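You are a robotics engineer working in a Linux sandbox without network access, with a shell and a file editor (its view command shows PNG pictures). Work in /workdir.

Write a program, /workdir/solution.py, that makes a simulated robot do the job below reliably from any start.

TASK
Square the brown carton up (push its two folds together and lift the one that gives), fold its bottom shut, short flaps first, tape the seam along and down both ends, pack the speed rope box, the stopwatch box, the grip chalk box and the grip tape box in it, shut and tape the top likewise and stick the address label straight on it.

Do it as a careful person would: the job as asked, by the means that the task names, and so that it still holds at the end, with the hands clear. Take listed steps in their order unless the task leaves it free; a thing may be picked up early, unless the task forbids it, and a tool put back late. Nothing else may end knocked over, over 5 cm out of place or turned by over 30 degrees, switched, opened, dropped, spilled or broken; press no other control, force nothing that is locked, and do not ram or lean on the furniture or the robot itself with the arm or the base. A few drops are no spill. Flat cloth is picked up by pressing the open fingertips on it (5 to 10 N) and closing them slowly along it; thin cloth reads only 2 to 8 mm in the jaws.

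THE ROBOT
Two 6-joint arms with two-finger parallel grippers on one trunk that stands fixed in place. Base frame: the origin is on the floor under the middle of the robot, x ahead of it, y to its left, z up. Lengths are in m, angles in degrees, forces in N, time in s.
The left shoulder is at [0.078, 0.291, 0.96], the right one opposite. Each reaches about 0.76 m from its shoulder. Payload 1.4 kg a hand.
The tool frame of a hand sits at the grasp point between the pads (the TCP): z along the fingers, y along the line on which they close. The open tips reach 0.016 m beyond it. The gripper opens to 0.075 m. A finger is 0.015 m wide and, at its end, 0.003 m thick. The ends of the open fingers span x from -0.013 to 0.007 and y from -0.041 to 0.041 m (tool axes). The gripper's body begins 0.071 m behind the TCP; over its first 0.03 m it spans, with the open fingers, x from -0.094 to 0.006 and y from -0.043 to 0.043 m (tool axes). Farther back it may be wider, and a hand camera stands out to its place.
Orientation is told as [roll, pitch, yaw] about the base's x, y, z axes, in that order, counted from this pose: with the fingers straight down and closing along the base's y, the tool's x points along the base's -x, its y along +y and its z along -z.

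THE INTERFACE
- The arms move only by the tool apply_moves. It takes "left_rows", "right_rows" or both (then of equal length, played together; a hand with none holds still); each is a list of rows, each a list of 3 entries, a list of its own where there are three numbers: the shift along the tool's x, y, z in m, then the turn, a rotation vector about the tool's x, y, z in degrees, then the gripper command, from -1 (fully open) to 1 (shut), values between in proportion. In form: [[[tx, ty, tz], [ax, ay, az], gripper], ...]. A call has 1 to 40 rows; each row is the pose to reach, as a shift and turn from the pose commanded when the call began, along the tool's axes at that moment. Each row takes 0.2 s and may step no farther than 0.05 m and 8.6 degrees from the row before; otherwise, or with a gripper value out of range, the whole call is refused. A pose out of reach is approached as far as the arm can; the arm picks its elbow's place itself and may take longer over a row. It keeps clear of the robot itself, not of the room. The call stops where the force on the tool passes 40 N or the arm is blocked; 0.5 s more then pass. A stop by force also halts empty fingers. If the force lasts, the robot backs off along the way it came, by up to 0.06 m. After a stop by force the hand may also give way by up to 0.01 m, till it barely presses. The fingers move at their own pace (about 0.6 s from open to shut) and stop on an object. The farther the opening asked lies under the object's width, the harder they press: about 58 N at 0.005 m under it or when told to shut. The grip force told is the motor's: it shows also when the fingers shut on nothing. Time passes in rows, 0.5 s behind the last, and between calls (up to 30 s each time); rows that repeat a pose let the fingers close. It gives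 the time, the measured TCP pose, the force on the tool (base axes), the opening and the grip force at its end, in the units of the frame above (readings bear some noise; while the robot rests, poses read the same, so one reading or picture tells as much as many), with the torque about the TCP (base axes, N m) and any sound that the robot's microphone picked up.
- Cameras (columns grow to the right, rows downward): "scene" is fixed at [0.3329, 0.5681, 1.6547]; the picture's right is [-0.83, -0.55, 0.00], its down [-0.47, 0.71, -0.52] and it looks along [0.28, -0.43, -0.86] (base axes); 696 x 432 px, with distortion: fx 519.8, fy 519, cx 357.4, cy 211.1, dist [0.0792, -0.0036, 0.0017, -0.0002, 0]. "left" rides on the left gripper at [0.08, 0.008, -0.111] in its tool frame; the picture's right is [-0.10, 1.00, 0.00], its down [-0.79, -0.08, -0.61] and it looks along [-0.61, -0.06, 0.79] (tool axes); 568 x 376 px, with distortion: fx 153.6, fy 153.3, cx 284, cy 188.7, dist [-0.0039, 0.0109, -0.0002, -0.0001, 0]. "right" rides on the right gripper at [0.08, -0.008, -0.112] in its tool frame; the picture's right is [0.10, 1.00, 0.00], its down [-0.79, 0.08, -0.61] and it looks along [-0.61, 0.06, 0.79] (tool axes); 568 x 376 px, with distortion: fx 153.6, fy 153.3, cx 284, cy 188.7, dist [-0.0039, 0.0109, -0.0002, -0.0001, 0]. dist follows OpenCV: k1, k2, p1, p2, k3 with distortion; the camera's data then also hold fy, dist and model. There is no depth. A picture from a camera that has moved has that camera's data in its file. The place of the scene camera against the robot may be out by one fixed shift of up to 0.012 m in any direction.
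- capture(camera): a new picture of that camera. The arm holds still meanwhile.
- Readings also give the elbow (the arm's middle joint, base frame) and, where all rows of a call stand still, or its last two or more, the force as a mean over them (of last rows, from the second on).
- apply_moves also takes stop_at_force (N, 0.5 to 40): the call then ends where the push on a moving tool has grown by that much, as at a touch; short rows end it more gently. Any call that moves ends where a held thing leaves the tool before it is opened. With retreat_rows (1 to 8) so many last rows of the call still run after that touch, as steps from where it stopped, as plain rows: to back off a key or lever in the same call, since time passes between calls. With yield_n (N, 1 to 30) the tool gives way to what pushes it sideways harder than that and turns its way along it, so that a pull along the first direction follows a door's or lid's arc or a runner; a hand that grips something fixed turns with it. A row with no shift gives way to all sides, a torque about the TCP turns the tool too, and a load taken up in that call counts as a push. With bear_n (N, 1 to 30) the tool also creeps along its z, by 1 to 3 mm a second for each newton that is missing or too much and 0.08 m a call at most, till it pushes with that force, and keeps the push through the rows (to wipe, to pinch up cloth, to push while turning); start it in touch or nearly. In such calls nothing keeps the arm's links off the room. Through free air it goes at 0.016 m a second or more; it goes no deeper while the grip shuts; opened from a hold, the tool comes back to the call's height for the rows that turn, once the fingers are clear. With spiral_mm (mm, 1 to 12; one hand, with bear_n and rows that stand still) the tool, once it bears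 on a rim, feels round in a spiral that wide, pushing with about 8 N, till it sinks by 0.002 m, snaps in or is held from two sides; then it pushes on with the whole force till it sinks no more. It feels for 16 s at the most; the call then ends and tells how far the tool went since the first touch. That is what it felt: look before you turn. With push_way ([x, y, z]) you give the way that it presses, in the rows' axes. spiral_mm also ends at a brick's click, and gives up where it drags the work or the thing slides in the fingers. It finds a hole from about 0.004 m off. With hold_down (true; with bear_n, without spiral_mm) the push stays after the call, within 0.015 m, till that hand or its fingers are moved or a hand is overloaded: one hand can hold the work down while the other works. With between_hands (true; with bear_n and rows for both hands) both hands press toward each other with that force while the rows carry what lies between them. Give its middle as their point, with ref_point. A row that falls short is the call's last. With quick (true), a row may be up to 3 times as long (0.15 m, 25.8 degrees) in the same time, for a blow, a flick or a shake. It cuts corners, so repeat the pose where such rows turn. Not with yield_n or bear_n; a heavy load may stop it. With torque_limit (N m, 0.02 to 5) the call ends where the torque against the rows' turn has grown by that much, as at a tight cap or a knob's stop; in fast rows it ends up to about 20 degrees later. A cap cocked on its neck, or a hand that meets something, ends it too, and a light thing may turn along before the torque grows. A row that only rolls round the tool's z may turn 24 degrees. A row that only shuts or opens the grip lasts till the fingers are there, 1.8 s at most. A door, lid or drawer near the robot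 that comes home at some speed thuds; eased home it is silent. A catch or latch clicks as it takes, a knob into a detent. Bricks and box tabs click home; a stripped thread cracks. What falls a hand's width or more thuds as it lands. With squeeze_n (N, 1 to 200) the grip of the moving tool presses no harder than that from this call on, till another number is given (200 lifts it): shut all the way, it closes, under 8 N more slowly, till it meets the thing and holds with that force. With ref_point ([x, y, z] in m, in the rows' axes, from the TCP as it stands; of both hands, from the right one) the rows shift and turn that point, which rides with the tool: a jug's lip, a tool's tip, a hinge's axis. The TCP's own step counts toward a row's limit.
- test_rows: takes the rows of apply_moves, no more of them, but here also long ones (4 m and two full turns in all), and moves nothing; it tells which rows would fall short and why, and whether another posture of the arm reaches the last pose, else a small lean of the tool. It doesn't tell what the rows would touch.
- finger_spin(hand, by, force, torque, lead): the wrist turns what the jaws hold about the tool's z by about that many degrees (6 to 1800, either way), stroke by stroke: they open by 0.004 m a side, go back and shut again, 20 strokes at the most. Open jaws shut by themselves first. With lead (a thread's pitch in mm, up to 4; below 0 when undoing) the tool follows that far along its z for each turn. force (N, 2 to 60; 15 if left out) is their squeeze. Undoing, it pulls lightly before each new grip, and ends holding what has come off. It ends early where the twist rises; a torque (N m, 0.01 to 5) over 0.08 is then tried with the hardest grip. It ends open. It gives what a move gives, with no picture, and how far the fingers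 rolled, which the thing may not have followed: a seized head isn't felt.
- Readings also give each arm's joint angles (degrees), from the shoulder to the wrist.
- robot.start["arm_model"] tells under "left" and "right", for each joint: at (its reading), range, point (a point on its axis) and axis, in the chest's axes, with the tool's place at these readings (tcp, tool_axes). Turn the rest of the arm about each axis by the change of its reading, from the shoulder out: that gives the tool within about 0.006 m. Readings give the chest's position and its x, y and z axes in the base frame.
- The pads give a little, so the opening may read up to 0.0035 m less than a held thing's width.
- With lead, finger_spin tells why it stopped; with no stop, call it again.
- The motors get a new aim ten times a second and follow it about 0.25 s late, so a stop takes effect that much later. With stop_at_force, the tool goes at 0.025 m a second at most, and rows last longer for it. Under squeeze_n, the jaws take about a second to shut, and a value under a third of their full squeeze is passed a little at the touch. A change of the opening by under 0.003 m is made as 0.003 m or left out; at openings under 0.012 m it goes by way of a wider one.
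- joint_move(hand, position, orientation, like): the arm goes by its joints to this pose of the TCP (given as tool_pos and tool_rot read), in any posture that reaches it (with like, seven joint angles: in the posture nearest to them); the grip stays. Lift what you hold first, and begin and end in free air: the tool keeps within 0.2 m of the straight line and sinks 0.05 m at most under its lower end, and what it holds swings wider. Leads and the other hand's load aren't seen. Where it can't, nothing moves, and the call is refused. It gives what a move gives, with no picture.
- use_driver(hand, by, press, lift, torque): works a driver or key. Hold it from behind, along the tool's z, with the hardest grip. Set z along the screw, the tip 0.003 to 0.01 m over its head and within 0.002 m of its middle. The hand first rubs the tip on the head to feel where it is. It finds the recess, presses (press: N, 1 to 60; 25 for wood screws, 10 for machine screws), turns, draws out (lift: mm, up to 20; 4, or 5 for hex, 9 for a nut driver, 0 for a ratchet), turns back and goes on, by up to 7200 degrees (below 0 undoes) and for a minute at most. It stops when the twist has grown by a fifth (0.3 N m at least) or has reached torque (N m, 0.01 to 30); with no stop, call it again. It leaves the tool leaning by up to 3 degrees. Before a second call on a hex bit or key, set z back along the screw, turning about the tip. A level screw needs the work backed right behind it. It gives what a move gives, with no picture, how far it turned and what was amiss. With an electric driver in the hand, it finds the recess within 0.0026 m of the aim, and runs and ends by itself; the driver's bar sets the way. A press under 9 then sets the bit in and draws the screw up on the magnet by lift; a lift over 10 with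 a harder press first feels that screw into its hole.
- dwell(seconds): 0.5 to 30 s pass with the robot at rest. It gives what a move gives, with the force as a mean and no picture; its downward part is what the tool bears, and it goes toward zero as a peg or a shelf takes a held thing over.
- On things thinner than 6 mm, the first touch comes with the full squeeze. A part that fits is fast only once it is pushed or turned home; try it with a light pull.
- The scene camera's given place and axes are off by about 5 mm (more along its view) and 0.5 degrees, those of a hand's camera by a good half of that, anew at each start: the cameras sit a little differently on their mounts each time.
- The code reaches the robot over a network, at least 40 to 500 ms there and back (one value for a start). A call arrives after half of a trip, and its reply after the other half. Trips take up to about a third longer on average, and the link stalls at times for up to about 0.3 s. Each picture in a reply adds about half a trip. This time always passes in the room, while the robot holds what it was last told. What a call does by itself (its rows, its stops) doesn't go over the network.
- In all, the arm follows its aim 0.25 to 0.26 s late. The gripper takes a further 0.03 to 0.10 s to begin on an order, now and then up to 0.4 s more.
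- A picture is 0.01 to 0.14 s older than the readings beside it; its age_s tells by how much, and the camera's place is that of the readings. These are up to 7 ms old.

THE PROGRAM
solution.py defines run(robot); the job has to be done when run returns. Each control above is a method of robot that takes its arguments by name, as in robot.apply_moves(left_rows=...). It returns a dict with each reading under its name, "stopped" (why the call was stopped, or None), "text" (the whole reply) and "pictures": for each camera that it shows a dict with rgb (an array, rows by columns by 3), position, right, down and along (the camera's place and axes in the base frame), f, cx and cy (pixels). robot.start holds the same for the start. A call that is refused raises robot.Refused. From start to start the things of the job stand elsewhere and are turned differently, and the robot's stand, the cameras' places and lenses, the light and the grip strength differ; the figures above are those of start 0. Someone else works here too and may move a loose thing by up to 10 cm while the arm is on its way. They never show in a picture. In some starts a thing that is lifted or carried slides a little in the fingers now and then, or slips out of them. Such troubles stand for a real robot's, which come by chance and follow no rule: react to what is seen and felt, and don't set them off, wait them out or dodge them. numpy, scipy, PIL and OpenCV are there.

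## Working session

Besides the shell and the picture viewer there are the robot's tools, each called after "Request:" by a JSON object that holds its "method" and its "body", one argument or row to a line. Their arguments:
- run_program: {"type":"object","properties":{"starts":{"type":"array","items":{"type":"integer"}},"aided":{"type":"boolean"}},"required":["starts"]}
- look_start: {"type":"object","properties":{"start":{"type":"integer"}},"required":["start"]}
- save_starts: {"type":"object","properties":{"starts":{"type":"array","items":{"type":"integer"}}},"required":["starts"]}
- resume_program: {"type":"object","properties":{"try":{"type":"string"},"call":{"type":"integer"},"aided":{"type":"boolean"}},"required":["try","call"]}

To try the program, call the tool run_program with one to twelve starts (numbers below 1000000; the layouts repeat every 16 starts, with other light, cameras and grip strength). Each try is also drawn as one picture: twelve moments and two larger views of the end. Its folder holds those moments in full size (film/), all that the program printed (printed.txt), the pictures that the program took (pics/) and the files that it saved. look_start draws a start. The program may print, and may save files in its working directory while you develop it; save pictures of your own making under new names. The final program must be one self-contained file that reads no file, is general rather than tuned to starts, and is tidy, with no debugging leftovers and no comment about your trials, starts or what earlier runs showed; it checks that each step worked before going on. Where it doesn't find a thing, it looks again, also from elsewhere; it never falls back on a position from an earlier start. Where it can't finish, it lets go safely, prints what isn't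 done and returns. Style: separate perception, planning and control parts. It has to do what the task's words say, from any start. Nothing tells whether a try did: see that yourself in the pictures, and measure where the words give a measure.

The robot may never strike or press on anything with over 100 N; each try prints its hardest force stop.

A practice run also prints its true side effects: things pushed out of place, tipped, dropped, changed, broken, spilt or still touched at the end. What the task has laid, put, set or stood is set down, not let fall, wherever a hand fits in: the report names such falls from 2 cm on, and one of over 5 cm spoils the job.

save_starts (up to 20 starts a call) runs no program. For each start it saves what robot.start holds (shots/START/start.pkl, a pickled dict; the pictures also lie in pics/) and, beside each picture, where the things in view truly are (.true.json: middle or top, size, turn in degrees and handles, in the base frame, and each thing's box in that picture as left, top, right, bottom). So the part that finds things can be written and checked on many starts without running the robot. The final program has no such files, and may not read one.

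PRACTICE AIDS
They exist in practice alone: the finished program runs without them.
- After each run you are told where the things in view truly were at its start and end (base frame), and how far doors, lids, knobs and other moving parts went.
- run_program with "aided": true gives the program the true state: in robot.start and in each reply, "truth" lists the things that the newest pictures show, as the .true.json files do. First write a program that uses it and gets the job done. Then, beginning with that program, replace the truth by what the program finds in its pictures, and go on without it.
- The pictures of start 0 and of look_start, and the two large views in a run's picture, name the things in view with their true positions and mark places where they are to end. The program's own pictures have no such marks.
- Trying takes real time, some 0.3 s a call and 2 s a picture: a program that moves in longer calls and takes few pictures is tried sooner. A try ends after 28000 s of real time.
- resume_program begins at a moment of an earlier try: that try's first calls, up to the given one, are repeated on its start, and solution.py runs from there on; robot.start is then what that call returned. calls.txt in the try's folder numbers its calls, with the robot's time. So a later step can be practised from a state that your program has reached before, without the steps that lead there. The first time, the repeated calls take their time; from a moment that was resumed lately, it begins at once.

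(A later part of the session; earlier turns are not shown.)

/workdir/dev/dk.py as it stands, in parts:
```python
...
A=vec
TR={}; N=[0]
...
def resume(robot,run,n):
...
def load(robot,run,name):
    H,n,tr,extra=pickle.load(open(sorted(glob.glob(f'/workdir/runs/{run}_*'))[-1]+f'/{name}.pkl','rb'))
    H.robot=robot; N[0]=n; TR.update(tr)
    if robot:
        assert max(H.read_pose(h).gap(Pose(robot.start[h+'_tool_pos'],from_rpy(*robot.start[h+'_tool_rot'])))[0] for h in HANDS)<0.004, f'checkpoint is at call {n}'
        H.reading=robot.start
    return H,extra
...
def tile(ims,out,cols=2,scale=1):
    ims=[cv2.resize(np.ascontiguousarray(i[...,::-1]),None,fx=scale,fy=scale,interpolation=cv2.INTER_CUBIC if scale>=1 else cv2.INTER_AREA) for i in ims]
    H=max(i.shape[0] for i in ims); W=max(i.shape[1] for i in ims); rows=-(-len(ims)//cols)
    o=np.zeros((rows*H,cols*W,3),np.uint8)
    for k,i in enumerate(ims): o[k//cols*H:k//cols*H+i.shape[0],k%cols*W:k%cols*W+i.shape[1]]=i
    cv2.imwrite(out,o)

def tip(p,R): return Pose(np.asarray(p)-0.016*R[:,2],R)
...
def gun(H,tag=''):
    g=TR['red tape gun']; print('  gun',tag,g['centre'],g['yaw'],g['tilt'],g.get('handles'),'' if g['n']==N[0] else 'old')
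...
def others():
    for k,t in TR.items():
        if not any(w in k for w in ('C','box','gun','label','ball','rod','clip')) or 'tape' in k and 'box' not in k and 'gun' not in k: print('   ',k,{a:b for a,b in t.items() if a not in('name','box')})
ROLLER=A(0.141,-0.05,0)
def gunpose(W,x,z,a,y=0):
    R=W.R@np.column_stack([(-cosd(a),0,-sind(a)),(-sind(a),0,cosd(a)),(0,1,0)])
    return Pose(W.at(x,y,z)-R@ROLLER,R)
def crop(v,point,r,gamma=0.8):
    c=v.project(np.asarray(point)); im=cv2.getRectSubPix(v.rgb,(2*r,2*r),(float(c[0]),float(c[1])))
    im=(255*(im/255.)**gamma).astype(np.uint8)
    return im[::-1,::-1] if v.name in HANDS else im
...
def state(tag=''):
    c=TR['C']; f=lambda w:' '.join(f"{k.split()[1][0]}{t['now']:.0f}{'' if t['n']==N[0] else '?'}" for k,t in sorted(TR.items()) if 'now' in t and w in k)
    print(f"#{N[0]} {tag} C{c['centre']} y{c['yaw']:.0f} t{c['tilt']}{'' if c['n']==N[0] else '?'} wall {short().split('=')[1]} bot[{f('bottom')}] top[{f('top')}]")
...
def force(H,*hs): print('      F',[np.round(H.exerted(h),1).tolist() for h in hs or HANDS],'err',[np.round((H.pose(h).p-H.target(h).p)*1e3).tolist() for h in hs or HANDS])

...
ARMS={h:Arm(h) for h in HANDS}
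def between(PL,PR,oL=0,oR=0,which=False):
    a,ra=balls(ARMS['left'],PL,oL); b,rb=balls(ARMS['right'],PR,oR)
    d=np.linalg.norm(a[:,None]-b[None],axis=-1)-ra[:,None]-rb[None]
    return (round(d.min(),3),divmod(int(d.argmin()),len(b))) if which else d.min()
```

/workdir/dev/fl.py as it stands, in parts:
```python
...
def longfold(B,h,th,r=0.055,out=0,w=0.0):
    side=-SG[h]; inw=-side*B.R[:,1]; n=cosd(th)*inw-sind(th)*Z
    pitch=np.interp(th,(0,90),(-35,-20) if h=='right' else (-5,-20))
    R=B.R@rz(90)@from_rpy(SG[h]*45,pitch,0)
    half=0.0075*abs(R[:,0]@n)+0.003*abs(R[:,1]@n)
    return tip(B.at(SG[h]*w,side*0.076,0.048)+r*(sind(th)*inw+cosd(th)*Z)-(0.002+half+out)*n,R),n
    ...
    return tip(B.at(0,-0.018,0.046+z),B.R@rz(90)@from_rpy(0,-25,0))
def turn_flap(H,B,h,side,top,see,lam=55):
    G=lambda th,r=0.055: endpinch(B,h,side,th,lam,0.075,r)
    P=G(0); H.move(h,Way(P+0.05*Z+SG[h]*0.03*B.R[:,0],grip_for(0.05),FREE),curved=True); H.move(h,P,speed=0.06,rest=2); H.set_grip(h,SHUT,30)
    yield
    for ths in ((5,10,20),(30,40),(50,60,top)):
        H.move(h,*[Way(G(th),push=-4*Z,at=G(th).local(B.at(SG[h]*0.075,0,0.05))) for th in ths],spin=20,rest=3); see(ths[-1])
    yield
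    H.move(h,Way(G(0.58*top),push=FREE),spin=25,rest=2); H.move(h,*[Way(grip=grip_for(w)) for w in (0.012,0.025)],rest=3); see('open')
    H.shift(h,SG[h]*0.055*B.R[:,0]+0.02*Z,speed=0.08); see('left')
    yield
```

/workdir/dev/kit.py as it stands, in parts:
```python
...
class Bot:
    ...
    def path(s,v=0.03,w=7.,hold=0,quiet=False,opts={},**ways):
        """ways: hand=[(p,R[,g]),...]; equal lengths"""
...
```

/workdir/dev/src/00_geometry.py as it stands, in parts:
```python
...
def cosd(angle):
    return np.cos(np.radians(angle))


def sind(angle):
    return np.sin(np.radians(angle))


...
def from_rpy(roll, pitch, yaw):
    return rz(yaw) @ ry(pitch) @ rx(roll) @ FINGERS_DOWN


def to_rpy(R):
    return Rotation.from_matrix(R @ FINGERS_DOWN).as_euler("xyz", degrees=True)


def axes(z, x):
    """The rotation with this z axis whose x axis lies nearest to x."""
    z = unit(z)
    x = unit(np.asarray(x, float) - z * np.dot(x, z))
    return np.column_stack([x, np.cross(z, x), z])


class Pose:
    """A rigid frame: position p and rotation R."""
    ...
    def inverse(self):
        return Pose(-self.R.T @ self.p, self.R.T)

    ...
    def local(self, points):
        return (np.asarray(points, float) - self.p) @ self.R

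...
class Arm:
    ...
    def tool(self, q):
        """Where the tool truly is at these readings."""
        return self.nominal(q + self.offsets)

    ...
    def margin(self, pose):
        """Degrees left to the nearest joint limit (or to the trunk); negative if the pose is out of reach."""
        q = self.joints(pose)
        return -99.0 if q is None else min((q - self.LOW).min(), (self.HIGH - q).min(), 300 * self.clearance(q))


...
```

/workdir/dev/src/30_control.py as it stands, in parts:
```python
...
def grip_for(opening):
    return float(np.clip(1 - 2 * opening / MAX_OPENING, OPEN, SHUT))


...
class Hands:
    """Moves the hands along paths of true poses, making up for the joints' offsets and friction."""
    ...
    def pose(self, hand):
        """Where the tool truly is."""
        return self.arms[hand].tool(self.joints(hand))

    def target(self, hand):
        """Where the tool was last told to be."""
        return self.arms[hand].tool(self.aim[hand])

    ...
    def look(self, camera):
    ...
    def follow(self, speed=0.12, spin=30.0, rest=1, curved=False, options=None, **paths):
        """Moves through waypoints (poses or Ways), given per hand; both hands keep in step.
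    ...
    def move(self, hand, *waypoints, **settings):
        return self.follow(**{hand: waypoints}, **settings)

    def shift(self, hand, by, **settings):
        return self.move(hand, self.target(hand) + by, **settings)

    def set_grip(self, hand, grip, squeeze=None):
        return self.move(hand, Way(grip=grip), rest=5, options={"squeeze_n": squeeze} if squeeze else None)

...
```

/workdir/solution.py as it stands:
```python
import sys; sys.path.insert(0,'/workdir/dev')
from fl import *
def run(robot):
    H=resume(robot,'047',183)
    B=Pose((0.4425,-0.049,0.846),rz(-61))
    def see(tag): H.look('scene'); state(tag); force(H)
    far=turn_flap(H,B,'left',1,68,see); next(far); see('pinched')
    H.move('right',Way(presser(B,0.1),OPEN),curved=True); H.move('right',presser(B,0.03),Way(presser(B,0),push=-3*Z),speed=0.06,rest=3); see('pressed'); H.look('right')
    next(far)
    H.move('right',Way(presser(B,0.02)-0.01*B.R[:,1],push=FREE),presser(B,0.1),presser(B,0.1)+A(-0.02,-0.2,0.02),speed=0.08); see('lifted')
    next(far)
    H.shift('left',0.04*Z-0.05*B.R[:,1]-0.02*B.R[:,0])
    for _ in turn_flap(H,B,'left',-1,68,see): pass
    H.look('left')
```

Request:
{"method": "resume_program", "body": {
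  "try": "047_start9",
  "call": 183,
  "aided": true
}}

```text
start 9: the program ran to its end; ended at 404 s after 37 calls; force stops 0; side effects: none; picture: runs/049_start9/film.png
truly, at the start (base frame, m): brown carton middle [0.385, 0.005, 0.724], turned -90.0 degrees; speed rope box middle [0.447, 0.346, 0.738], turned 101.0 degrees; brown carton inside top [0.343, 0.005, 0.8], turned -90.0 degrees; stopwatch box middle [0.315, 0.2, 0.734], turned 3.0 degrees; grip chalk box middle [0.476, 0.181, 0.738], turned 15.0 degrees; grip tape box middle [0.598, 0.126, 0.737], turned -85.0 degrees; address label middle [0.586, -0.26, 0.795], turned -90.0 degrees; red tape gun middle [0.414, -0.426, 0.749], turned 10.0 degrees; brown carton left bottom flap middle [0.303, 0.03, 0.73], turned to 0.0 degrees (shut 90.0, open 0.0); brown carton left wall middle [0.385, 0.03, 0.73], turned to 2.0 degrees (shut 90.0, open 0.0); brown carton front bottom flap middle [0.299, 0.005, 0.724], turned to 0.0 degrees (shut 90.0, open 0.0); brown carton left top flap middle [0.467, 0.03, 0.73], turned to 0.0 degrees (shut 90.0, open 0.0); brown carton front top flap middle [0.471, 0.005, 0.724], turned to 0.0 degrees (shut 90.0, open 0.0); brown carton right bottom flap middle [0.303, -0.17, 0.726], turned to -0.0 degrees (shut 90.0, open 0.0); game ball middle [0.305, -0.715, 0.733], turned 90.0 degrees; brown carton right wall middle [0.385, -0.17, 0.726], turned to 2.0 degrees (shut 90.0, open 0.0)
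truly, at the end (base frame, m): brown carton middle [0.383, -0.076, 0.846], turned -69.0 degrees; speed rope box middle [0.447, 0.346, 0.738], turned 101.0 degrees; brown carton inside top [0.454, -0.048, 0.888], turned -69.0 degrees; stopwatch box middle [0.315, 0.2, 0.734], turned 3.0 degrees; grip chalk box middle [0.476, 0.181, 0.738], turned 15.0 degrees; grip tape box middle [0.598, 0.126, 0.737], turned -85.0 degrees; address label middle [0.586, -0.26, 0.795], turned -90.0 degrees; brown carton left bottom flap middle [0.431, 0.01, 0.894], turned to 83.8 degrees (shut 90.0, open 0.0); brown carton left wall middle [0.418, 0.046, 0.846], turned to 89.5 degrees (shut 90.0, open 0.0); brown carton front bottom flap middle [0.396, -0.071, 0.929], turned to 22.7 degrees (shut 90.0, open 0.0); brown carton back bottom flap middle [0.509, -0.029, 0.927], turned to 29.7 degrees (shut 90.0, open 0.0); brown carton left top flap middle [0.418, 0.046, 0.764], turned to 0.0 degrees (shut 90.0, open 0.0); brown carton right bottom flap middle [0.478, -0.108, 0.893], turned to 85.2 degrees (shut 90.0, open 0.0); brown carton back wall middle [0.526, -0.022, 0.846], turned to 90.5 degrees (shut 90.0, open 0.0); brown carton front top flap middle [0.383, -0.076, 0.76], turned to 0.8 degrees (shut 90.0, open 0.0); brown carton right wall middle [0.491, -0.144, 0.846], turned to 89.5 degrees (shut 90.0, open 0.0)
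truly, parts that move: brown carton left bottom flap turns from 90 (shut) to 0 (open) degrees: 0 at the start, 0 to 95.3 on the way, 83.8 at the end; brown carton left wall turns from 90 (shut) to 0 (open) degrees: 2 at the start, 2 to 90.7 on the way, 89.5 at the end; brown carton front bottom flap turns from 90 (shut) to 0 (open) degrees: 0 at the start, -29.2 to 44.1 on the way, 22.7 at the end; brown carton left top flap turns from 90 (shut) to 0 (open) degrees: 0 at the start, 0 to 0 on the way, 0 at the end; brown carton front top flap turns from 90 (shut) to 0 (open) degrees: 0 at the start, -3.4 to 0.9 on the way, 0.8 at the end; brown carton right bottom flap turns from 90 (shut) to 0 (open) degrees: -0 at the start, -0 to 94.2 on the way, 85.2 at the end; brown carton right wall turns from 90 (shut) to 0 (open) degrees: 2 at the start, 2 to 90.7 on the way, 89.5 at the end; brown carton back bottom flap turns from 90 (shut) to 0 (open) degrees: -1.4 at the start, -1.4 to 63.4 on the way, 29.7 at the end
#187 pinched C[0.379, -0.084, 0.846] y-61 t90 wall 87.4 bot[b-0 f0 l80 r81] top[b1 f-1 l0 r0?]
      F [[-1.4, 1.5, 1.6], [0.5, 1.2, -1.8]] err [[0.0, -1.0, -3.0], [10.0, -3.0, -0.0]]
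#190 pressed C[0.379, -0.085, 0.846] y-61 t90 wall 87.4 bot[b-0 f0 l94 r93] top[b1? f-1 l0 r0]
      F [[-1.5, 1.5, 1.7], [0.0, -0.0, -1.2]] err [[0.0, -1.0, -4.0], [-6.0, -2.0, -7.0]]
#193 20 C[0.379, -0.085, 0.846] y-61 t90 wall 87.5 bot[b19 f0 l94 r94] top[b1? f0 l0 r0?]
      F [[1.8, -0.9, -4.4], [-0.1, -0.1, -0.9]] err [[1.0, 1.0, -1.0], [-6.0, -2.0, -7.0]]
#195 40 C[0.378, -0.085, 0.846] y-61 t90 wall 87.9 bot[b39 f0 l95 r94] top[b1? f0 l0 r0?]
      F [[1.2, -0.4, -3.5], [-0.2, -0.2, -0.7]] err [[-1.0, 2.0, -2.0], [-6.0, -1.0, -8.0]]
#197 68 C[0.38, -0.084, 0.846] y-61 t89 wall 87.4 bot[b63 f-29 l95 r94] top[b1? f-3 l0 r0?]
      F [[-1.5, 0.3, -1.5], [-0.5, -0.3, -0.5]] err [[1.0, 2.0, 5.0], [-5.0, -1.0, -7.0]]
#199 lifted C[0.379, -0.085, 0.846] y-61 t88 wall 87.4 bot[b63 f-29 l95 r94] top[b1 f-3? l0 r0?]
      F [[1.1, -0.3, -2.9], [0.3, 0.2, 0.4]] err [[-1.0, -0.0, 5.0], [-2.0, -2.0, -2.0]]
#202 open C[0.377, -0.085, 0.846] y-61 t90 wall 87.4 bot[b35 f-14 l82 r89] top[b1 f-3? l0 r0?]
      F [[0.5, -0.2, 0.3], [0.4, 0.2, 0.2]] err [[-1.0, 1.0, -2.0], [-3.0, -2.0, -2.0]]
#204 left C[0.377, -0.085, 0.846] y-61 t90 wall 87.4 bot[b35 f-14 l82 r89] top[b1 f-3? l0 r0?]
      F [[0.6, -0.2, 0.1], [0.4, 0.3, 0.3]] err [[-2.0, 0.0, -3.0], [-3.0, -3.0, -2.0]]
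#210 20 C[0.38, -0.082, 0.846] y-62 t90 wall 89.3 bot[b27 f18 l83 r85] top[b1? f1 l0 r0?]
      F [[-2.0, 2.3, -1.3], [0.4, 0.2, 0.4]] err [[0.0, 0.0, -2.0], [-4.0, -3.0, -3.0]]
#212 40 C[0.392, -0.083, 0.849] y-60 t91 wall 90.0 bot[b28 f36 l85 r86] top[b1? f1 l0 r0?]
      F [[-2.2, 2.3, -2.2], [0.4, 0.2, 0.4]] err [[8.0, -2.0, 0.0], [-4.0, -3.0, -3.0]]
#214 68 C[0.424, -0.076, 0.873] y-57 t102 wall 90.7 bot[b30 f44 l86 r87] top[b1? f1 l0 r0?]
      F [[-5.5, -3.0, -7.8], [0.4, 0.2, 0.4]] err [[35.0, 5.0, 31.0], [-4.0, -3.0, -3.0]]
#217 open C[0.383, -0.076, 0.846] y-69 t90 wall 89.5 bot[b30 f23 l84 r85] top[b1? f1 l0 r0?]
      F [[-0.0, 0.6, 1.1], [0.5, 0.3, 0.3]] err [[-2.0, 1.0, -2.0], [-4.0, -3.0, -3.0]]
#219 left C[0.383, -0.076, 0.846] y-69 t90 wall 89.5 bot[b30 f23 l84 r85] top[b1? f1 l0 r0?]
      F [[-0.2, 1.0, 0.5], [0.5, 0.3, 0.3]] err [[-1.0, -0.0, -2.0], [-4.0, -3.0, -3.0]]
```

```bash
cd /workdir && sed -i 's/def turn_flap(H,B,h,side,top,see,lam=55)/def turn_flap(H,B,h,side,top,see,lam=72)/; s/endpinch(B,h,side,th,lam,0.075,r)/endpinch(B,h,side,th,lam,0.08,r)/' dev/fl.py && python3 dev/mock.py
```

```text
mock ok, calls 220 clock 393.8
```

Request:
{"method": "resume_program", "body": {
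  "try": "047_start9",
  "call": 183,
  "aided": true
}}

```text
start 9: the program ran to its end; ended at 404 s after 37 calls; force stops 0; side effects: none; picture: runs/050_start9/film.png
truly, at the start (base frame, m): brown carton middle [0.385, 0.005, 0.724], turned -90.0 degrees; speed rope box middle [0.447, 0.346, 0.738], turned 101.0 degrees; brown carton inside top [0.343, 0.005, 0.8], turned -90.0 degrees; stopwatch box middle [0.315, 0.2, 0.734], turned 3.0 degrees; grip chalk box middle [0.476, 0.181, 0.738], turned 15.0 degrees; grip tape box middle [0.598, 0.126, 0.737], turned -85.0 degrees; address label middle [0.586, -0.26, 0.795], turned -90.0 degrees; red tape gun middle [0.414, -0.426, 0.749], turned 10.0 degrees; brown carton left bottom flap middle [0.303, 0.03, 0.73], turned to 0.0 degrees (shut 90.0, open 0.0); brown carton left wall middle [0.385, 0.03, 0.73], turned to 2.0 degrees (shut 90.0, open 0.0); brown carton front bottom flap middle [0.299, 0.005, 0.724], turned to 0.0 degrees (shut 90.0, open 0.0); brown carton left top flap middle [0.467, 0.03, 0.73], turned to 0.0 degrees (shut 90.0, open 0.0); brown carton front top flap middle [0.471, 0.005, 0.724], turned to 0.0 degrees (shut 90.0, open 0.0); brown carton right bottom flap middle [0.303, -0.17, 0.726], turned to -0.0 degrees (shut 90.0, open 0.0); game ball middle [0.305, -0.715, 0.733], turned 90.0 degrees; brown carton right wall middle [0.385, -0.17, 0.726], turned to 2.0 degrees (shut 90.0, open 0.0)
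truly, at the end (base frame, m): brown carton middle [0.38, -0.082, 0.846], turned -62.0 degrees; speed rope box middle [0.447, 0.346, 0.738], turned 101.0 degrees; stopwatch box middle [0.315, 0.2, 0.734], turned 3.0 degrees; grip chalk box middle [0.476, 0.181, 0.738], turned 15.0 degrees; grip tape box middle [0.598, 0.126, 0.737], turned -85.0 degrees; address label middle [0.586, -0.26, 0.795], turned -90.0 degrees; brown carton left bottom flap middle [0.417, 0.009, 0.892], turned to 86.7 degrees (shut 90.0, open 0.0); brown carton left wall middle [0.399, 0.043, 0.846], turned to 88.8 degrees (shut 90.0, open 0.0); brown carton front bottom flap middle [0.398, -0.072, 0.926], turned to 33.8 degrees (shut 90.0, open 0.0); brown carton back bottom flap middle [0.499, -0.021, 0.927], turned to 30.0 degrees (shut 90.0, open 0.0); brown carton left top flap middle [0.4, 0.043, 0.764], turned to 0.0 degrees (shut 90.0, open 0.0); brown carton back wall middle [0.516, -0.012, 0.846], turned to 91.2 degrees (shut 90.0, open 0.0); brown carton right bottom flap middle [0.479, -0.103, 0.893], turned to 86.3 degrees (shut 90.0, open 0.0); brown carton front top flap middle [0.38, -0.082, 0.76], turned to 0.7 degrees (shut 90.0, open 0.0); brown carton right wall middle [0.497, -0.136, 0.846], turned to 88.8 degrees (shut 90.0, open 0.0); brown carton back top flap middle [0.516, -0.012, 0.76], turned to 0.5 degrees (shut 90.0, open 0.0)
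truly, parts that move: brown carton left bottom flap turns from 90 (shut) to 0 (open) degrees: 0 at the start, 0 to 94.5 on the way, 86.7 at the end; brown carton left wall turns from 90 (shut) to 0 (open) degrees: 2 at the start, 2 to 89.5 on the way, 88.8 at the end; brown carton front bottom flap turns from 90 (shut) to 0 (open) degrees: 0 at the start, -1.5 to 67.3 on the way, 33.8 at the end; brown carton left top flap turns from 90 (shut) to 0 (open) degrees: 0 at the start, 0 to 0 on the way, 0 at the end; brown carton front top flap turns from 90 (shut) to 0 (open) degrees: 0 at the start, -0.7 to 0.9 on the way, 0.7 at the end; brown carton right bottom flap turns from 90 (shut) to 0 (open) degrees: -0 at the start, -0 to 93.7 on the way, 86.3 at the end; brown carton right wall turns from 90 (shut) to 0 (open) degrees: 2 at the start, 2 to 89.5 on the way, 88.8 at the end; brown carton back bottom flap turns from 90 (shut) to 0 (open) degrees: -1.4 at the start, -1.4 to 68.2 on the way, 30 at the end
#187 pinched C[0.379, -0.083, 0.846] y-61 t90 wall 87.4 bot[b0 f0 l80 r81] top[b1 f-1 l0 r0?]
      F [[-0.9, 0.9, 0.4], [0.5, 1.2, -1.8]] err [[0.0, -0.0, -2.0], [10.0, -3.0, -0.0]]
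#190 pressed C[0.379, -0.084, 0.846] y-61 t90 wall 87.4 bot[b0 f0 l94 r93] top[b1? f-1 l0 r0]
      F [[-0.9, 0.9, 0.3], [0.0, -0.0, -1.1]] err [[1.0, -0.0, -1.0], [-7.0, -2.0, -7.0]]
#193 20 C[0.379, -0.084, 0.846] y-61 t90 wall 87.4 bot[b19 f0 l94 r93] top[b1? f-0 l0 r0?]
      F [[1.5, -1.1, -3.8], [-0.0, -0.1, -1.1]] err [[1.0, 1.0, -1.0], [-6.0, -2.0, -7.0]]
#195 40 C[0.379, -0.084, 0.846] y-61 t90 wall 87.6 bot[b39 f0 l94 r94] top[b1? f-0 l0 r0?]
      F [[1.4, -1.1, -3.8], [-0.1, -0.1, -0.8]] err [[0.0, 1.0, 0.0], [-7.0, -2.0, -7.0]]
#197 68 C[0.379, -0.084, 0.846] y-61 t90 wall 87.4 bot[b68 f0 l94 r94] top[b1? f-0 l0 r0?]
      F [[0.4, -0.4, -3.4], [-0.4, -0.3, -0.2]] err [[0.0, 2.0, -0.0], [-6.0, -2.0, -8.0]]
#199 lifted C[0.379, -0.084, 0.846] y-61 t90 wall 87.4 bot[b68 f-2 l89 r94] top[b1 f-0? l0 r0?]
      F [[0.7, -0.7, -3.7], [0.1, 0.3, 0.4]] err [[-0.0, 1.0, -0.0], [-1.0, -2.0, -2.0]]
#202 open C[0.379, -0.085, 0.846] y-61 t90 wall 87.4 bot[b38 f-2 l83 r89] top[b0 f-0? l0 r0?]
      F [[0.9, -0.5, -0.1], [0.1, 0.3, 0.4]] err [[-1.0, 1.0, -3.0], [-2.0, -2.0, -2.0]]
#204 left C[0.379, -0.085, 0.846] y-61 t90 wall 87.4 bot[b38 f-2 l83 r89] top[b0 f-0? l0 r0?]
      F [[-1.2, 0.9, 1.0], [0.1, 0.3, 0.6]] err [[-2.0, -0.0, -4.0], [-2.0, -2.0, -2.0]]
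#210 20 C[0.381, -0.084, 0.846] y-62 t90 wall 89.1 bot[b31 f18 l83 r86] top[b0? f1 l0 r0?]
      F [[-1.8, 2.2, -2.6], [0.1, 0.2, 0.7]] err [[0.0, 0.0, -2.0], [-3.0, -2.0, -3.0]]
#212 40 C[0.381, -0.084, 0.846] y-62 t90 wall 89.5 bot[b30 f39 l86 r85] top[b0? f1 l0 r0?]
      F [[-0.5, 0.6, -3.4], [0.1, 0.2, 0.7]] err [[-0.0, -0.0, -2.0], [-3.0, -2.0, -3.0]]
#214 68 C[0.382, -0.084, 0.846] y-61 t90 wall 89.3 bot[b30 f67 l88 r88] top[b0? f1 l0 r0?]
      F [[-0.0, 0.1, -3.0], [0.1, 0.2, 0.9]] err [[-1.0, 0.0, -1.0], [-4.0, -2.0, -3.0]]
#217 open C[0.38, -0.082, 0.846] y-62 t90 wall 88.8 bot[b30 f34 l87 r86] top[b0? f1 l0 r0?]
      F [[-0.1, 0.4, 0.6], [0.2, 0.2, 0.7]] err [[-1.0, 0.0, -3.0], [-4.0, -2.0, -3.0]]
#219 left C[0.38, -0.082, 0.846] y-62 t90 wall 88.8 bot[b30 f34 l87 r86] top[b0? f1 l0 r0?]
      F [[-0.2, 1.1, 0.9], [0.2, 0.3, 0.6]] err [[-2.0, -0.0, -4.0], [-4.0, -3.0, -3.0]]
```

```bash
cd /workdir
cat runs/017_start9/solution.py; echo; cat runs/018_start9/solution.py; echo; cat runs/018_start9/printed.txt | cut -c1-200 | head -30
```

```text
import sys; sys.path.insert(0,'/workdir/dev')
from dk import *
def run(robot):
    H,e=load(robot,'015','held'); h='right'; grasp=e['grasp']
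    H.load[h]=(4.5,grasp.local(A(0.02,0,-0.005)))
    G=Pose(A(0.42,-0.44,0.749),rz(58))
    H.move(h,(G+0.04*Z)@grasp,curved=True); H.move(h,(G+0.002*Z)@grasp,speed=0.05,rest=3); H.load[h]=None; H.move(h,G@grasp,rest=2)
    H.set_grip(h,grip_for(0.06)); H.shift(h,0.08*Z); H.look(h); gun(H)
    g=TR['red tape gun']; G=Pose([*g['centre'][:2],0.749],rz(g['yaw']))
    grasp=Pose(A(-0.062,-0.017,-0.006),from_rpy(0,20,180)); P=G@grasp
    H.move(h,P@Pose(A(0,0,-0.08)),curved=True); H.move(h,P,speed=0.06,rest=3); show(H,h); H.look(h)
    H.set_grip(h,SHUT); H.look(h); gun(H); H.load[h]=(4.5,grasp.local(A(0.02,0,-0.005)))
    H.shift(h,0.12*Z,rest=3); show(H,h); H.look(h); gun(H)
    save('held',H,grasp=grasp)
    W=Pose(A(0.42,-0.10,0.733),rz(125))
    L=tip(A(0.36,0.06,0.731),from_rpy(-20,0,-30))
    H.follow(curved=True,left=[Way(L+0.05*Z,SHUT)],right=[gunpose(W,-0.06,0.08,60)@grasp],rest=3); show(H); H.look('left'); gun(H); print(gunpose(W,-0.06,0.08,60).p)
    H.move('left',L,Way(push=-10*Z),speed=0.05)
    def step(x,z,a,f=0,tag=''):
        H.move(h,Way(gunpose(W,x,z+0.012,a)@grasp,push=-f*Z,at=grasp.local(ROLLER)),speed=0.04,rest=3)
        show(H,h,tag=f'{x} {z} {a} {f}'); print('     roller by arm',np.round(W.local((H.pose(h)@grasp.inverse()).at(ROLLER)),4)); H.look('left'); gun(H); others()
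    step(-0.06,0.02,60); step(-0.06,0,60); step(-0.06,0,60,5); step(-0.03,0,60,5); step(0.02,0,60,5); H.look('scene')
    save('laid',H,grasp=grasp)
    step(0.02,0.03,60); step(0.02,0.04,90); H.look('scene')

import sys; sys.path.insert(0,'/workdir/dev')
from dk import *
def run(robot):
    H,e=load(robot,'017','laid'); h='right'; grasp=e['grasp']
    W=Pose(A(0.42,-0.10,0.733),rz(125)); V=[]
    def step(x,z,a,f=0,look=True):
        H.move(h,Way(gunpose(W,x,z+0.012,a)@grasp,push=-f*Z,at=grasp.local(ROLLER)),speed=0.04,rest=3)
        if not look: return
        show(H,h,tag=f'{x} {z} {a} {f}'); G=H.pose(h)@grasp.inverse(); print('     roller by arm',np.round(W.local(G.at(ROLLER)),4),G.p); V.append(H.look('left')); V[-1].c=G.at(ROLLER); gun(H); others()
    step(0.02,0.02,60,look=False); step(-0.06,0.02,60,look=False)
    for a in (60,90,35):
        step(-0.06,0.0,a,0,False); step(-0.06,0.0,a,14); step(0.0,0.0,a,14); step(0,0.03,a); step(-0.06,0.02,a,look=False)
    save('x',H,grasp=grasp,V=V)
    tile([crop(v,v.c,45) for v in V],'/workdir/v/a.png',5,3.2)

#41 t=67.7 -0.06 0.0 60 14 r [ 0.454 -0.163  0.936] err [ 36.5 -76.6  -0.9] dq [-17.9  -2.6  -1.7   7.9 -17.4  -6.6] F [-48.1  -7.4  18. ] ft [-0.  3.  4.] w 0.0217
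     roller by arm [-0.1441  0.0273  0.0121] [ 0.4732 -0.2052  0.8918]
  gun  [0.475, -0.208, 0.894] -62.0 86 [[0.444, -0.154, 0.965]] 
#43 t=70.9 0.0 0.0 60 14 r [ 0.426 -0.117  0.934] err [ 42.8 -80.4  -3.7] dq [-17.3  -4.6   1.6   6.2 -14.9  -7.8] F [-124.   -29.4   62.1] ft [3. 0. 3.] w 0.0217
     roller by arm [-0.0981  0.0292  0.0129] [ 0.4445 -0.1621  0.8911]
  gun  [0.448, -0.169, 0.893] -65.0 84 [[0.417, -0.11, 0.961]] 
#45 t=73.8 0 0.03 60 0 r [ 0.429 -0.101  1.01 ] err [ 46.1 -64.2  42.4] dq [-15.5  -7.5   0.9  -0.1 -13.8  -5.4] F [-110.   -34.7   39.3] ft [ 2. -1. -9.] w 0.0217
     roller by arm [-0.0806 -0.0169  0.0851] [ 0.4535 -0.1402  0.9644]
  gun  [0.455, -0.145, 0.963] -49.0 94 [[0.415, -0.096, 1.034]] 
#49 t=83.7 -0.06 0.0 90 14 r [ 0.507 -0.243  0.946] err [ 28.3 -70.7  -1.9] dq [-12.3   5.5 -12.4  16.6 -10.   -6.6] F [ 63.1  36.1 -52.7] ft [-2.  2. -1.] w 0.0217
     roller by arm [-0.1236  0.0371  0.0137] [ 0.5042 -0.2618  0.8843]
  gun  [0.504, -0.262, 0.886] -170.0 84 [[0.505, -0.246, 0.98]] 
#51 t=87.0 0.0 0.0 90 14 r [ 0.48  -0.21   0.951] err [ 35.7 -86.2   2.7] dq [-15.7   2.4  -8.2  12.4 -11.3 -10.7] F [ 90.6  50.9 -73.3] ft [ 5. -1.  3.] w 0.0217
     roller by arm [-0.1016  0.0355  0.0143] [ 0.4819 -0.2326  0.8904]
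  gun  [0.482, -0.237, 0.891] -111.0 85 [[0.476, -0.213, 0.983]] 
#53 t=89.9 0 0.03 90 0 r [ 0.493 -0.191  1.031] err [ 48.9 -66.9  53.1] dq [-14.5   1.5  -9.4   3.1 -12.6  -2.4] F [ 88.3  51.5 -42.6] ft [ 1. -1. -7.] w 0.0217
     roller by arm [-0.0847 -0.0234  0.0953] [ 0.5026 -0.2049  0.9689]
  gun  [0.502, -0.209, 0.968] 27.0 95 [[0.485, -0.198, 1.061]] 
#57 t=102.0 -0.06 0.0 35 14 r [ 0.427 -0.082  0.9  ] err [ 52.6 -57.5  11.5] dq [-16.2  -4.5   4.3  -2.9 -17.6  -0.8] F [-116.9  -24.3   24.9] ft [-2.  2.  2.] w 0.0217
     roller by arm [-0.127  -0.0172  0.0136] [ 0.4578 -0.1332  0.874 ]
  gun  [0.462, -0.142, 0.873] -55.0 91 [[0.414, -0.073, 0.918]] 
#59 t=105.2 0.0 0.0 35 14 r [ 0.395 -0.038  0.899] err [ 55.1 -62.4  10.6] dq [-15.3  -5.    9.4 -10.2 -17.   -3. ] F [-93.5 -22.1  12.4] ft [-2. -5.  4.] w 0.0217
     roller by arm [-0.0734 -0.0201  0.0137] [ 0.4269 -0.0885  0.8735]
  gun  [0.433, -0.1, 0.873] -54.0 91 [[0.384, -0.031, 0.916]] 
#61 t=108.1 0 0.03 35 0 r [ 0.395 -0.043  0.966] err [ 54.4 -67.3  47.7] dq [-13.7  -9.5   8.8 -11.  -11.5  -8.9] F [-84.  -16.9   4.1] ft [ 0. -2. -8.] w 0.0217
     roller by arm [-0.0889 -0.0198  0.0924] [ 0.4259 -0.0956  0.9449]
  gun  [0.431, -0.106, 0.943] -54.0 96 [[0.381, -0.034, 0.98]] 
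CHECKPOINT x call 63
```

```bash
cd /workdir && cat >> dev/fl.py <<'EOF'
def straddle(B,w,z=0.0,b=40,y=0):
    return tip(B.at(w,y,0.05+z),axes(sind(b)*B.R[:,0]-cosd(b)*Z,-Z))
GN=Pose(A(-0.058,-0.017,-0.006),from_rpy(0,-30,0)); GR=Pose(A(-0.062,-0.017,-0.006),from_rpy(0,20,180))
def truegun(): g=TR['red tape gun']; return Pose([*g['centre'][:2],0.749],rz(g['yaw']))
def takegun(H,G,grasp):
    h='right'; P=G@grasp
    H.move(h,Way(P@Pose(A(0,0,-0.08)),grip_for(0.06)),curved=True); H.move(h,P,speed=0.06,rest=3); H.set_grip(h,SHUT,200); H.load[h]=(4.5,grasp.local(A(0.02,0,-0.005)))
def putgun(H,G,grasp):
    h='right'; H.move(h,(G+0.04*Z)@grasp,curved=True); H.move(h,(G+0.002*Z)@grasp,speed=0.05,rest=3); H.load[h]=None; H.move(h,G@grasp,rest=2)
    H.set_grip(h,grip_for(0.06)); H.shift(h,0.08*Z)
EOF
cat > solution.py <<'EOF'
import sys; sys.path.insert(0,'/workdir/dev')
from fl import *
def run(robot):
    H=resume(robot,'050',220)
    B=Pose((0.448,-0.047,0.846),rz(-62))
    def see(tag): H.look('scene'); state(tag); force(H)
    def ways(th,M,r=0.055,out=0,up=0):
        w={h:longfold(B,h,th,r,out) for h in HANDS}
        return {h:[Way(T+up*Z,SHUT,M/r*n)] for h,(T,n) in w.items()}
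    H.shift('left',0.05*Z-0.02*B.R[:,0])
    H.follow(curved=True,**ways(28,0,out=0.015,up=0.04)); H.follow(speed=0.06,rest=2,**ways(28,0,out=0.012))
    for th,M in ((35,.1),(45,.25),(60,.32),(75,.33),(92,.4)): H.follow(speed=0.04,rest=1,**ways(th,M))
    see('shut')
    for th in (70,50): H.follow(speed=0.05,**ways(th,0))
    H.follow(**ways(45,0,out=0.03,up=0.02)); see('free')
    H.follow(left=[H.target('left')+A(0,0.1,0.02)],right=[H.target('right')+A(0,-0.15,0.02)])
    takegun(H,truegun(),GN); H.shift('right',0.04*Z); putgun(H,Pose(A(0.42,-0.44,0.749),rz(58)),GN); H.look('right'); gun(H)
    takegun(H,Pose(A(0.42,-0.44,0.749),rz(58)) if hasattr(robot,'MOCK') else truegun(),GR); H.shift('right',0.12*Z,rest=3); H.look('right'); gun(H); print((H.pose('right')@GR.inverse()).p)
    H.move('left',Way(straddle(B,-0.06,0.07),OPEN),curved=True); H.move('left',straddle(B,-0.06,0.035),Way(straddle(B,-0.06,0.015),push=-10*Z),Way(straddle(B,-0.06),push=-22*Z),speed=0.04,rest=3); see('straddle'); H.look('left')
EOF
python3 dev/mock.py
```

```text
b0? f1? l0? r0?]
      F [[-2.5, 3.0, 5.9], [1.1, -0.4, 1.9]] err [[-30.0, 27.0, -63.0], [-5.0, -13.0, -37.0]]
#233 free C[0.38, -0.082, 0.846] y-62 t90? wall 88.8 bot[b30? f34? l87? r86?] top[b0? f1? l0? r0?]
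      F [[2.0, -2.3, -1.7], [0.4, 2.1, -2.5]] err [[-0.0, 3.0, -10.0], [-4.0, -2.0, 9.0]]

Traceback (most recent call last):
  File "/workdir/dev/mock.py", line 28, in <module>
    with contextlib.redirect_stdout(out): runpy.run_path('/workdir/solution.py')['run'](m)
                                          ~~~~~~~~~~~~~~~~~~~~~~~~~~~~~~~~~~~~~~~~~~~~~^^^
  File "/workdir/solution.py", line 16, in run
    H.follow(left=[H.target('left')+A(0,0.1,0.02)],right=[H.target('right')+A(0,-0.15,0.02)])
    ~~~~~~~~^^^^^^^^^^^^^^^^^^^^^^^^^^^^^^^^^^^^^^^^^^^^^^^^^^^^^^^^^^^^^^^^^^^^^^^^^^^^^^^^^
  File "/workdir/dev/src/30_control.py", line 145, in follow
    q = self.reach(hand, pose) if way.pose else q_before
        ~~~~~~~~~~^^^^^^^^^^^^
  File "/workdir/dev/src/30_control.py", line 162, in reach
    raise Failed(f"the {hand} hand cannot reach {np.round(pose.p, 3).tolist()}")
sol.Failed: the right hand cannot reach [0.393, -0.239, 1.009]
```

Request:
{"method": "resume_program", "body": {
  "try": "050_start9",
  "call": 220,
  "aided": true
}}

```text
start 9: the program crashed; ended at 424 s after 13 calls; force stops 0; side effects: none; picture: runs/051_start9/film.png
truly, at the start (base frame, m): brown carton middle [0.385, 0.005, 0.724], turned -90.0 degrees; speed rope box middle [0.447, 0.346, 0.738], turned 101.0 degrees; brown carton inside top [0.343, 0.005, 0.8], turned -90.0 degrees; stopwatch box middle [0.315, 0.2, 0.734], turned 3.0 degrees; grip chalk box middle [0.476, 0.181, 0.738], turned 15.0 degrees; grip tape box middle [0.598, 0.126, 0.737], turned -85.0 degrees; address label middle [0.586, -0.26, 0.795], turned -90.0 degrees; red tape gun middle [0.414, -0.426, 0.749], turned 10.0 degrees; brown carton left bottom flap middle [0.303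, 0.03, 0.73], turned to 0.0 degrees (shut 90.0, open 0.0); brown carton left wall middle [0.385, 0.03, 0.73], turned to 2.0 degrees (shut 90.0, open 0.0); brown carton front bottom flap middle [0.299, 0.005, 0.724], turned to 0.0 degrees (shut 90.0, open 0.0); brown carton left top flap middle [0.467, 0.03, 0.73], turned to 0.0 degrees (shut 90.0, open 0.0); brown carton front top flap middle [0.471, 0.005, 0.724], turned to 0.0 degrees (shut 90.0, open 0.0); brown carton right bottom flap middle [0.303, -0.17, 0.726], turned to -0.0 degrees (shut 90.0, open 0.0); game ball middle [0.305, -0.715, 0.733], turned 90.0 degrees; brown carton right wall middle [0.385, -0.17, 0.726], turned to 2.0 degrees (shut 90.0, open 0.0)
truly, at the end (base frame, m): brown carton middle [0.374, -0.086, 0.846], turned -61.0 degrees; speed rope box middle [0.447, 0.346, 0.738], turned 101.0 degrees; brown carton inside top [0.441, -0.048, 0.888], turned -61.0 degrees; stopwatch box middle [0.315, 0.2, 0.734], turned 3.0 degrees; grip chalk box middle [0.476, 0.181, 0.738], turned 15.0 degrees; grip tape box middle [0.598, 0.126, 0.737], turned -85.0 degrees; brown carton back bottom flap middle [0.485, -0.027, 0.92], turned to 48.1 degrees (shut 90.0, open 0.0); brown carton front bottom flap middle [0.399, -0.072, 0.92], turned to 47.4 degrees (shut 90.0, open 0.0); brown carton left bottom flap middle [0.41, 0.006, 0.892], turned to 87.9 degrees (shut 90.0, open 0.0); brown carton right bottom flap middle [0.474, -0.105, 0.892], turned to 87.9 degrees (shut 90.0, open 0.0); brown carton back wall middle [0.51, -0.013, 0.846], turned to 91.4 degrees (shut 90.0, open 0.0); brown carton left wall middle [0.392, 0.039, 0.846], turned to 88.6 degrees (shut 90.0, open 0.0); brown carton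 right wall middle [0.492, -0.138, 0.846], turned to 88.6 degrees (shut 90.0, open 0.0); brown carton back top flap middle [0.51, -0.013, 0.76], turned to 0.0 degrees (shut 90.0, open 0.0); brown carton front top flap middle [0.375, -0.085, 0.76], turned to 1.4 degrees (shut 90.0, open 0.0); brown carton left top flap middle [0.392, 0.039, 0.764], turned to 0.0 degrees (shut 90.0, open 0.0)
truly, parts that move: brown carton left bottom flap turns from 90 (shut) to 0 (open) degrees: 0 at the start, 0 to 94.5 on the way, 87.9 at the end; brown carton left wall turns from 90 (shut) to 0 (open) degrees: 2 at the start, 2 to 89.5 on the way, 88.6 at the end; brown carton front bottom flap turns from 90 (shut) to 0 (open) degrees: 0 at the start, -1.5 to 90.3 on the way, 47.4 at the end; brown carton left top flap turns from 90 (shut) to 0 (open) degrees: 0 at the start, 0 to 0 on the way, 0 at the end; brown carton front top flap turns from 90 (shut) to 0 (open) degrees: 0 at the start, -0.7 to 1.4 on the way, 1.4 at the end; brown carton right bottom flap turns from 90 (shut) to 0 (open) degrees: -0 at the start, -0 to 93.7 on the way, 87.9 at the end; brown carton right wall turns from 90 (shut) to 0 (open) degrees: 2 at the start, 2 to 89.5 on the way, 88.6 at the end; brown carton back bottom flap turns from 90 (shut) to 0 (open) degrees: -1.4 at the start, -1.4 to 90.3 on the way, 48.1 at the end
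#229 shut C[0.375, -0.088, 0.846] y-61 t90 wall 89.5 bot[b90 f90 l90 r90] top[b-0 f1 l0? r0]
      F [[2.1, -2.1, -9.6], [-0.5, 0.7, -6.3]] err [[-0.0, 2.0, -2.0], [2.0, -5.0, -7.0]]
#233 free C[0.374, -0.086, 0.846] y-61 t90 wall 88.6 bot[b48 f47 l88 r88] top[b0 f1 l0 r0?]
      F [[-0.1, 0.2, 0.5], [0.3, 0.3, 0.2]] err [[-1.0, 1.0, -4.0], [-2.0, -1.0, -1.0]]
Traceback (most recent call last):
  File "solution.py", line 16, in run
    H.follow(left=[H.target('left')+A(0,0.1,0.02)],right=[H.target('right')+A(0,-0.15,0.02)])
    ~~~~~~~~^^^^^^^^^^^^^^^^^^^^^^^^^^^^^^^^^^^^^^^^^^^^^^^^^^^^^^^^^^^^^^^^^^^^^^^^^^^^^^^^^
  File "/workdir/dev/src/30_control.py", line 145, in follow
    q = self.reach(hand, pose) if way.pose else q_before
        ~~~~~~~~~~^^^^^^^^^^^^
  File "/workdir/dev/src/30_control.py", line 162, in reach
    raise Failed(f"the {hand} hand cannot reach {np.round(pose.p, 3).tolist()}")
sol.Failed: the right hand cannot reach [0.393, -0.239, 1.009]
```

```bash
cd /workdir && cat >> dev/fl.py <<'EOF'
HOME=A(5,10,85,65,90,0)
def home(H,*hs): H.follow(curved=True,**{h:[Way(H.arms[h].tool(HOME),push=FREE)] for h in hs or HANDS})
EOF
cat > solution.py <<'EOF'
import sys; sys.path.insert(0,'/workdir/dev')
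from fl import *
def run(robot):
    H=resume(robot,'051',233)
    B=Pose((0.442,-0.049,0.846),rz(-61))
    def see(tag): H.look('scene'); state(tag); force(H)
    home(H)
    takegun(H,truegun(),GN); H.shift('right',0.04*Z); putgun(H,Pose(A(0.42,-0.44,0.749),rz(58)),GN); H.look('right'); gun(H)
    takegun(H,Pose(A(0.42,-0.44,0.749),rz(58)) if hasattr(robot,'MOCK') else truegun(),GR); H.shift('right',0.12*Z,rest=3); H.look('right'); gun(H); print((H.pose('right')@GR.inverse()).p)
    H.move('left',Way(straddle(B,-0.06,0.07),OPEN),curved=True); H.move('left',straddle(B,-0.06,0.035),Way(straddle(B,-0.06,0.015),push=-10*Z),Way(straddle(B,-0.06),push=-22*Z),speed=0.04,rest=3); see('straddle'); H.look('left')
EOF
python3 dev/mock.py; python3 -c "
import sys; sys.path.insert(0,'dev')
from fl import *
print(ARMS['right'].tool(HOME).p,to_rpy(ARMS['right'].tool(HOME).R))
B=Pose((0.442,-0.049,0.846),rz(-61)); W=Pose(B.at(0,0,0.05),rz(119))
for x,z,a in ((-0.13,-0.05,95),(-0.115,-0.05,95),(-0.115,0,95),(-0.103,0.012,85),(-0.05,0.012,70),(0,0.012,60),(0.05,0.012,55),(0.103,0.012,45),(0.115,0,35),(0.115,-0.05,30),(0.115,-0.05,60)):
    P=gunpose(W,x,z,a)@GR; print(x,z,a,round(ARMS['right'].margin(P)),[between(straddle(B,-0.06,b=b),P,0.075,0.02,True) for b in (40,55)] if ARMS['right'].margin(P)>-90 else '')
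"
```

```text
mock ok, calls 253 clock 467.3
[ 0.4146 -0.269   1.0176] [  0. -20.   5.]
-0.13 -0.05 95 62 [(np.float64(0.184), (9, 10)), (np.float64(0.217), (9, 10))]
-0.115 -0.05 95 62 [(np.float64(0.17), (9, 10)), (np.float64(0.203), (9, 10))]
-0.115 0 95 64 [(np.float64(0.191), (9, 10)), (np.float64(0.223), (9, 10))]
-0.103 0.012 85 72 [(np.float64(0.154), (9, 10)), (np.float64(0.183), (9, 10))]
-0.05 0.012 70 68 [(np.float64(0.079), (9, 10)), (np.float64(0.097), (9, 10))]
0 0.012 60 54 [(np.float64(-0.003), (4, 8)), (np.float64(0.052), (5, 10))]
0.05 0.012 55 43 [(np.float64(-0.049), (5, 18)), (np.float64(-0.001), (4, 10))]
0.103 0.012 45 31 [(np.float64(-0.037), (3, 15)), (np.float64(-0.036), (4, 18))]
0.115 0 35 24 [(np.float64(-0.008), (2, 9)), (np.float64(-0.034), (3, 11))]
0.115 -0.05 30 22 [(np.float64(0.033), (12, 21)), (np.float64(0.021), (3, 9))]
0.115 -0.05 60 40 [(np.float64(-0.031), (4, 15)), (np.float64(-0.053), (4, 14))]
```

```bash
cd /workdir && ls runs | tail -3 && cat >> solution.py <<'EOF'
    W=Pose(B.at(0,0,0.05),rz(119)); L=H.target('left'); V=[]
    def step(x,z,a,f=(0,0),look=True,**k):
        F=W.R@A(f[0],0,f[1])
        H.follow(right=[Way(gunpose(W,x,z,a)@GR,push=F,at=GR.local(ROLLER))],left=[Way(L,push=-22*Z-0.5*f[0]*W.R[:,0])],**{'speed':0.04,'rest':3,**k})
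        if not look: return
        G=H.pose('right')@GR.inverse(); V.append(H.look('left')); state((x,z,a,f)); force(H); print('     roller by arm',np.round(W.local(G.at(ROLLER)),4)); others()
        V.append(H.look('scene')); V[-1].c=V[-2].c=G.at(ROLLER)
    step(-0.16,-0.03,95,look=False,curved=True,speed=0.1); step(-0.125,-0.05,95); step(-0.115,-0.05,95,(6,0)); step(-0.115,-0.005,95,(6,0))
    step(-0.1115,0.0085,90,(4,-4),look=False); step(-0.1,0.012,85,(2,-6)); step(-0.04,0.012,75,(2,-6))
    tile([crop(v,v.c,70) for v in V[1::2]+V[::2]],'/workdir/v/a.png',5,2)
EOF
python3 dev/mock.py
```

```text
049_start9
050_start9
051_start9
mock ok, calls 270 clock 489.0
```

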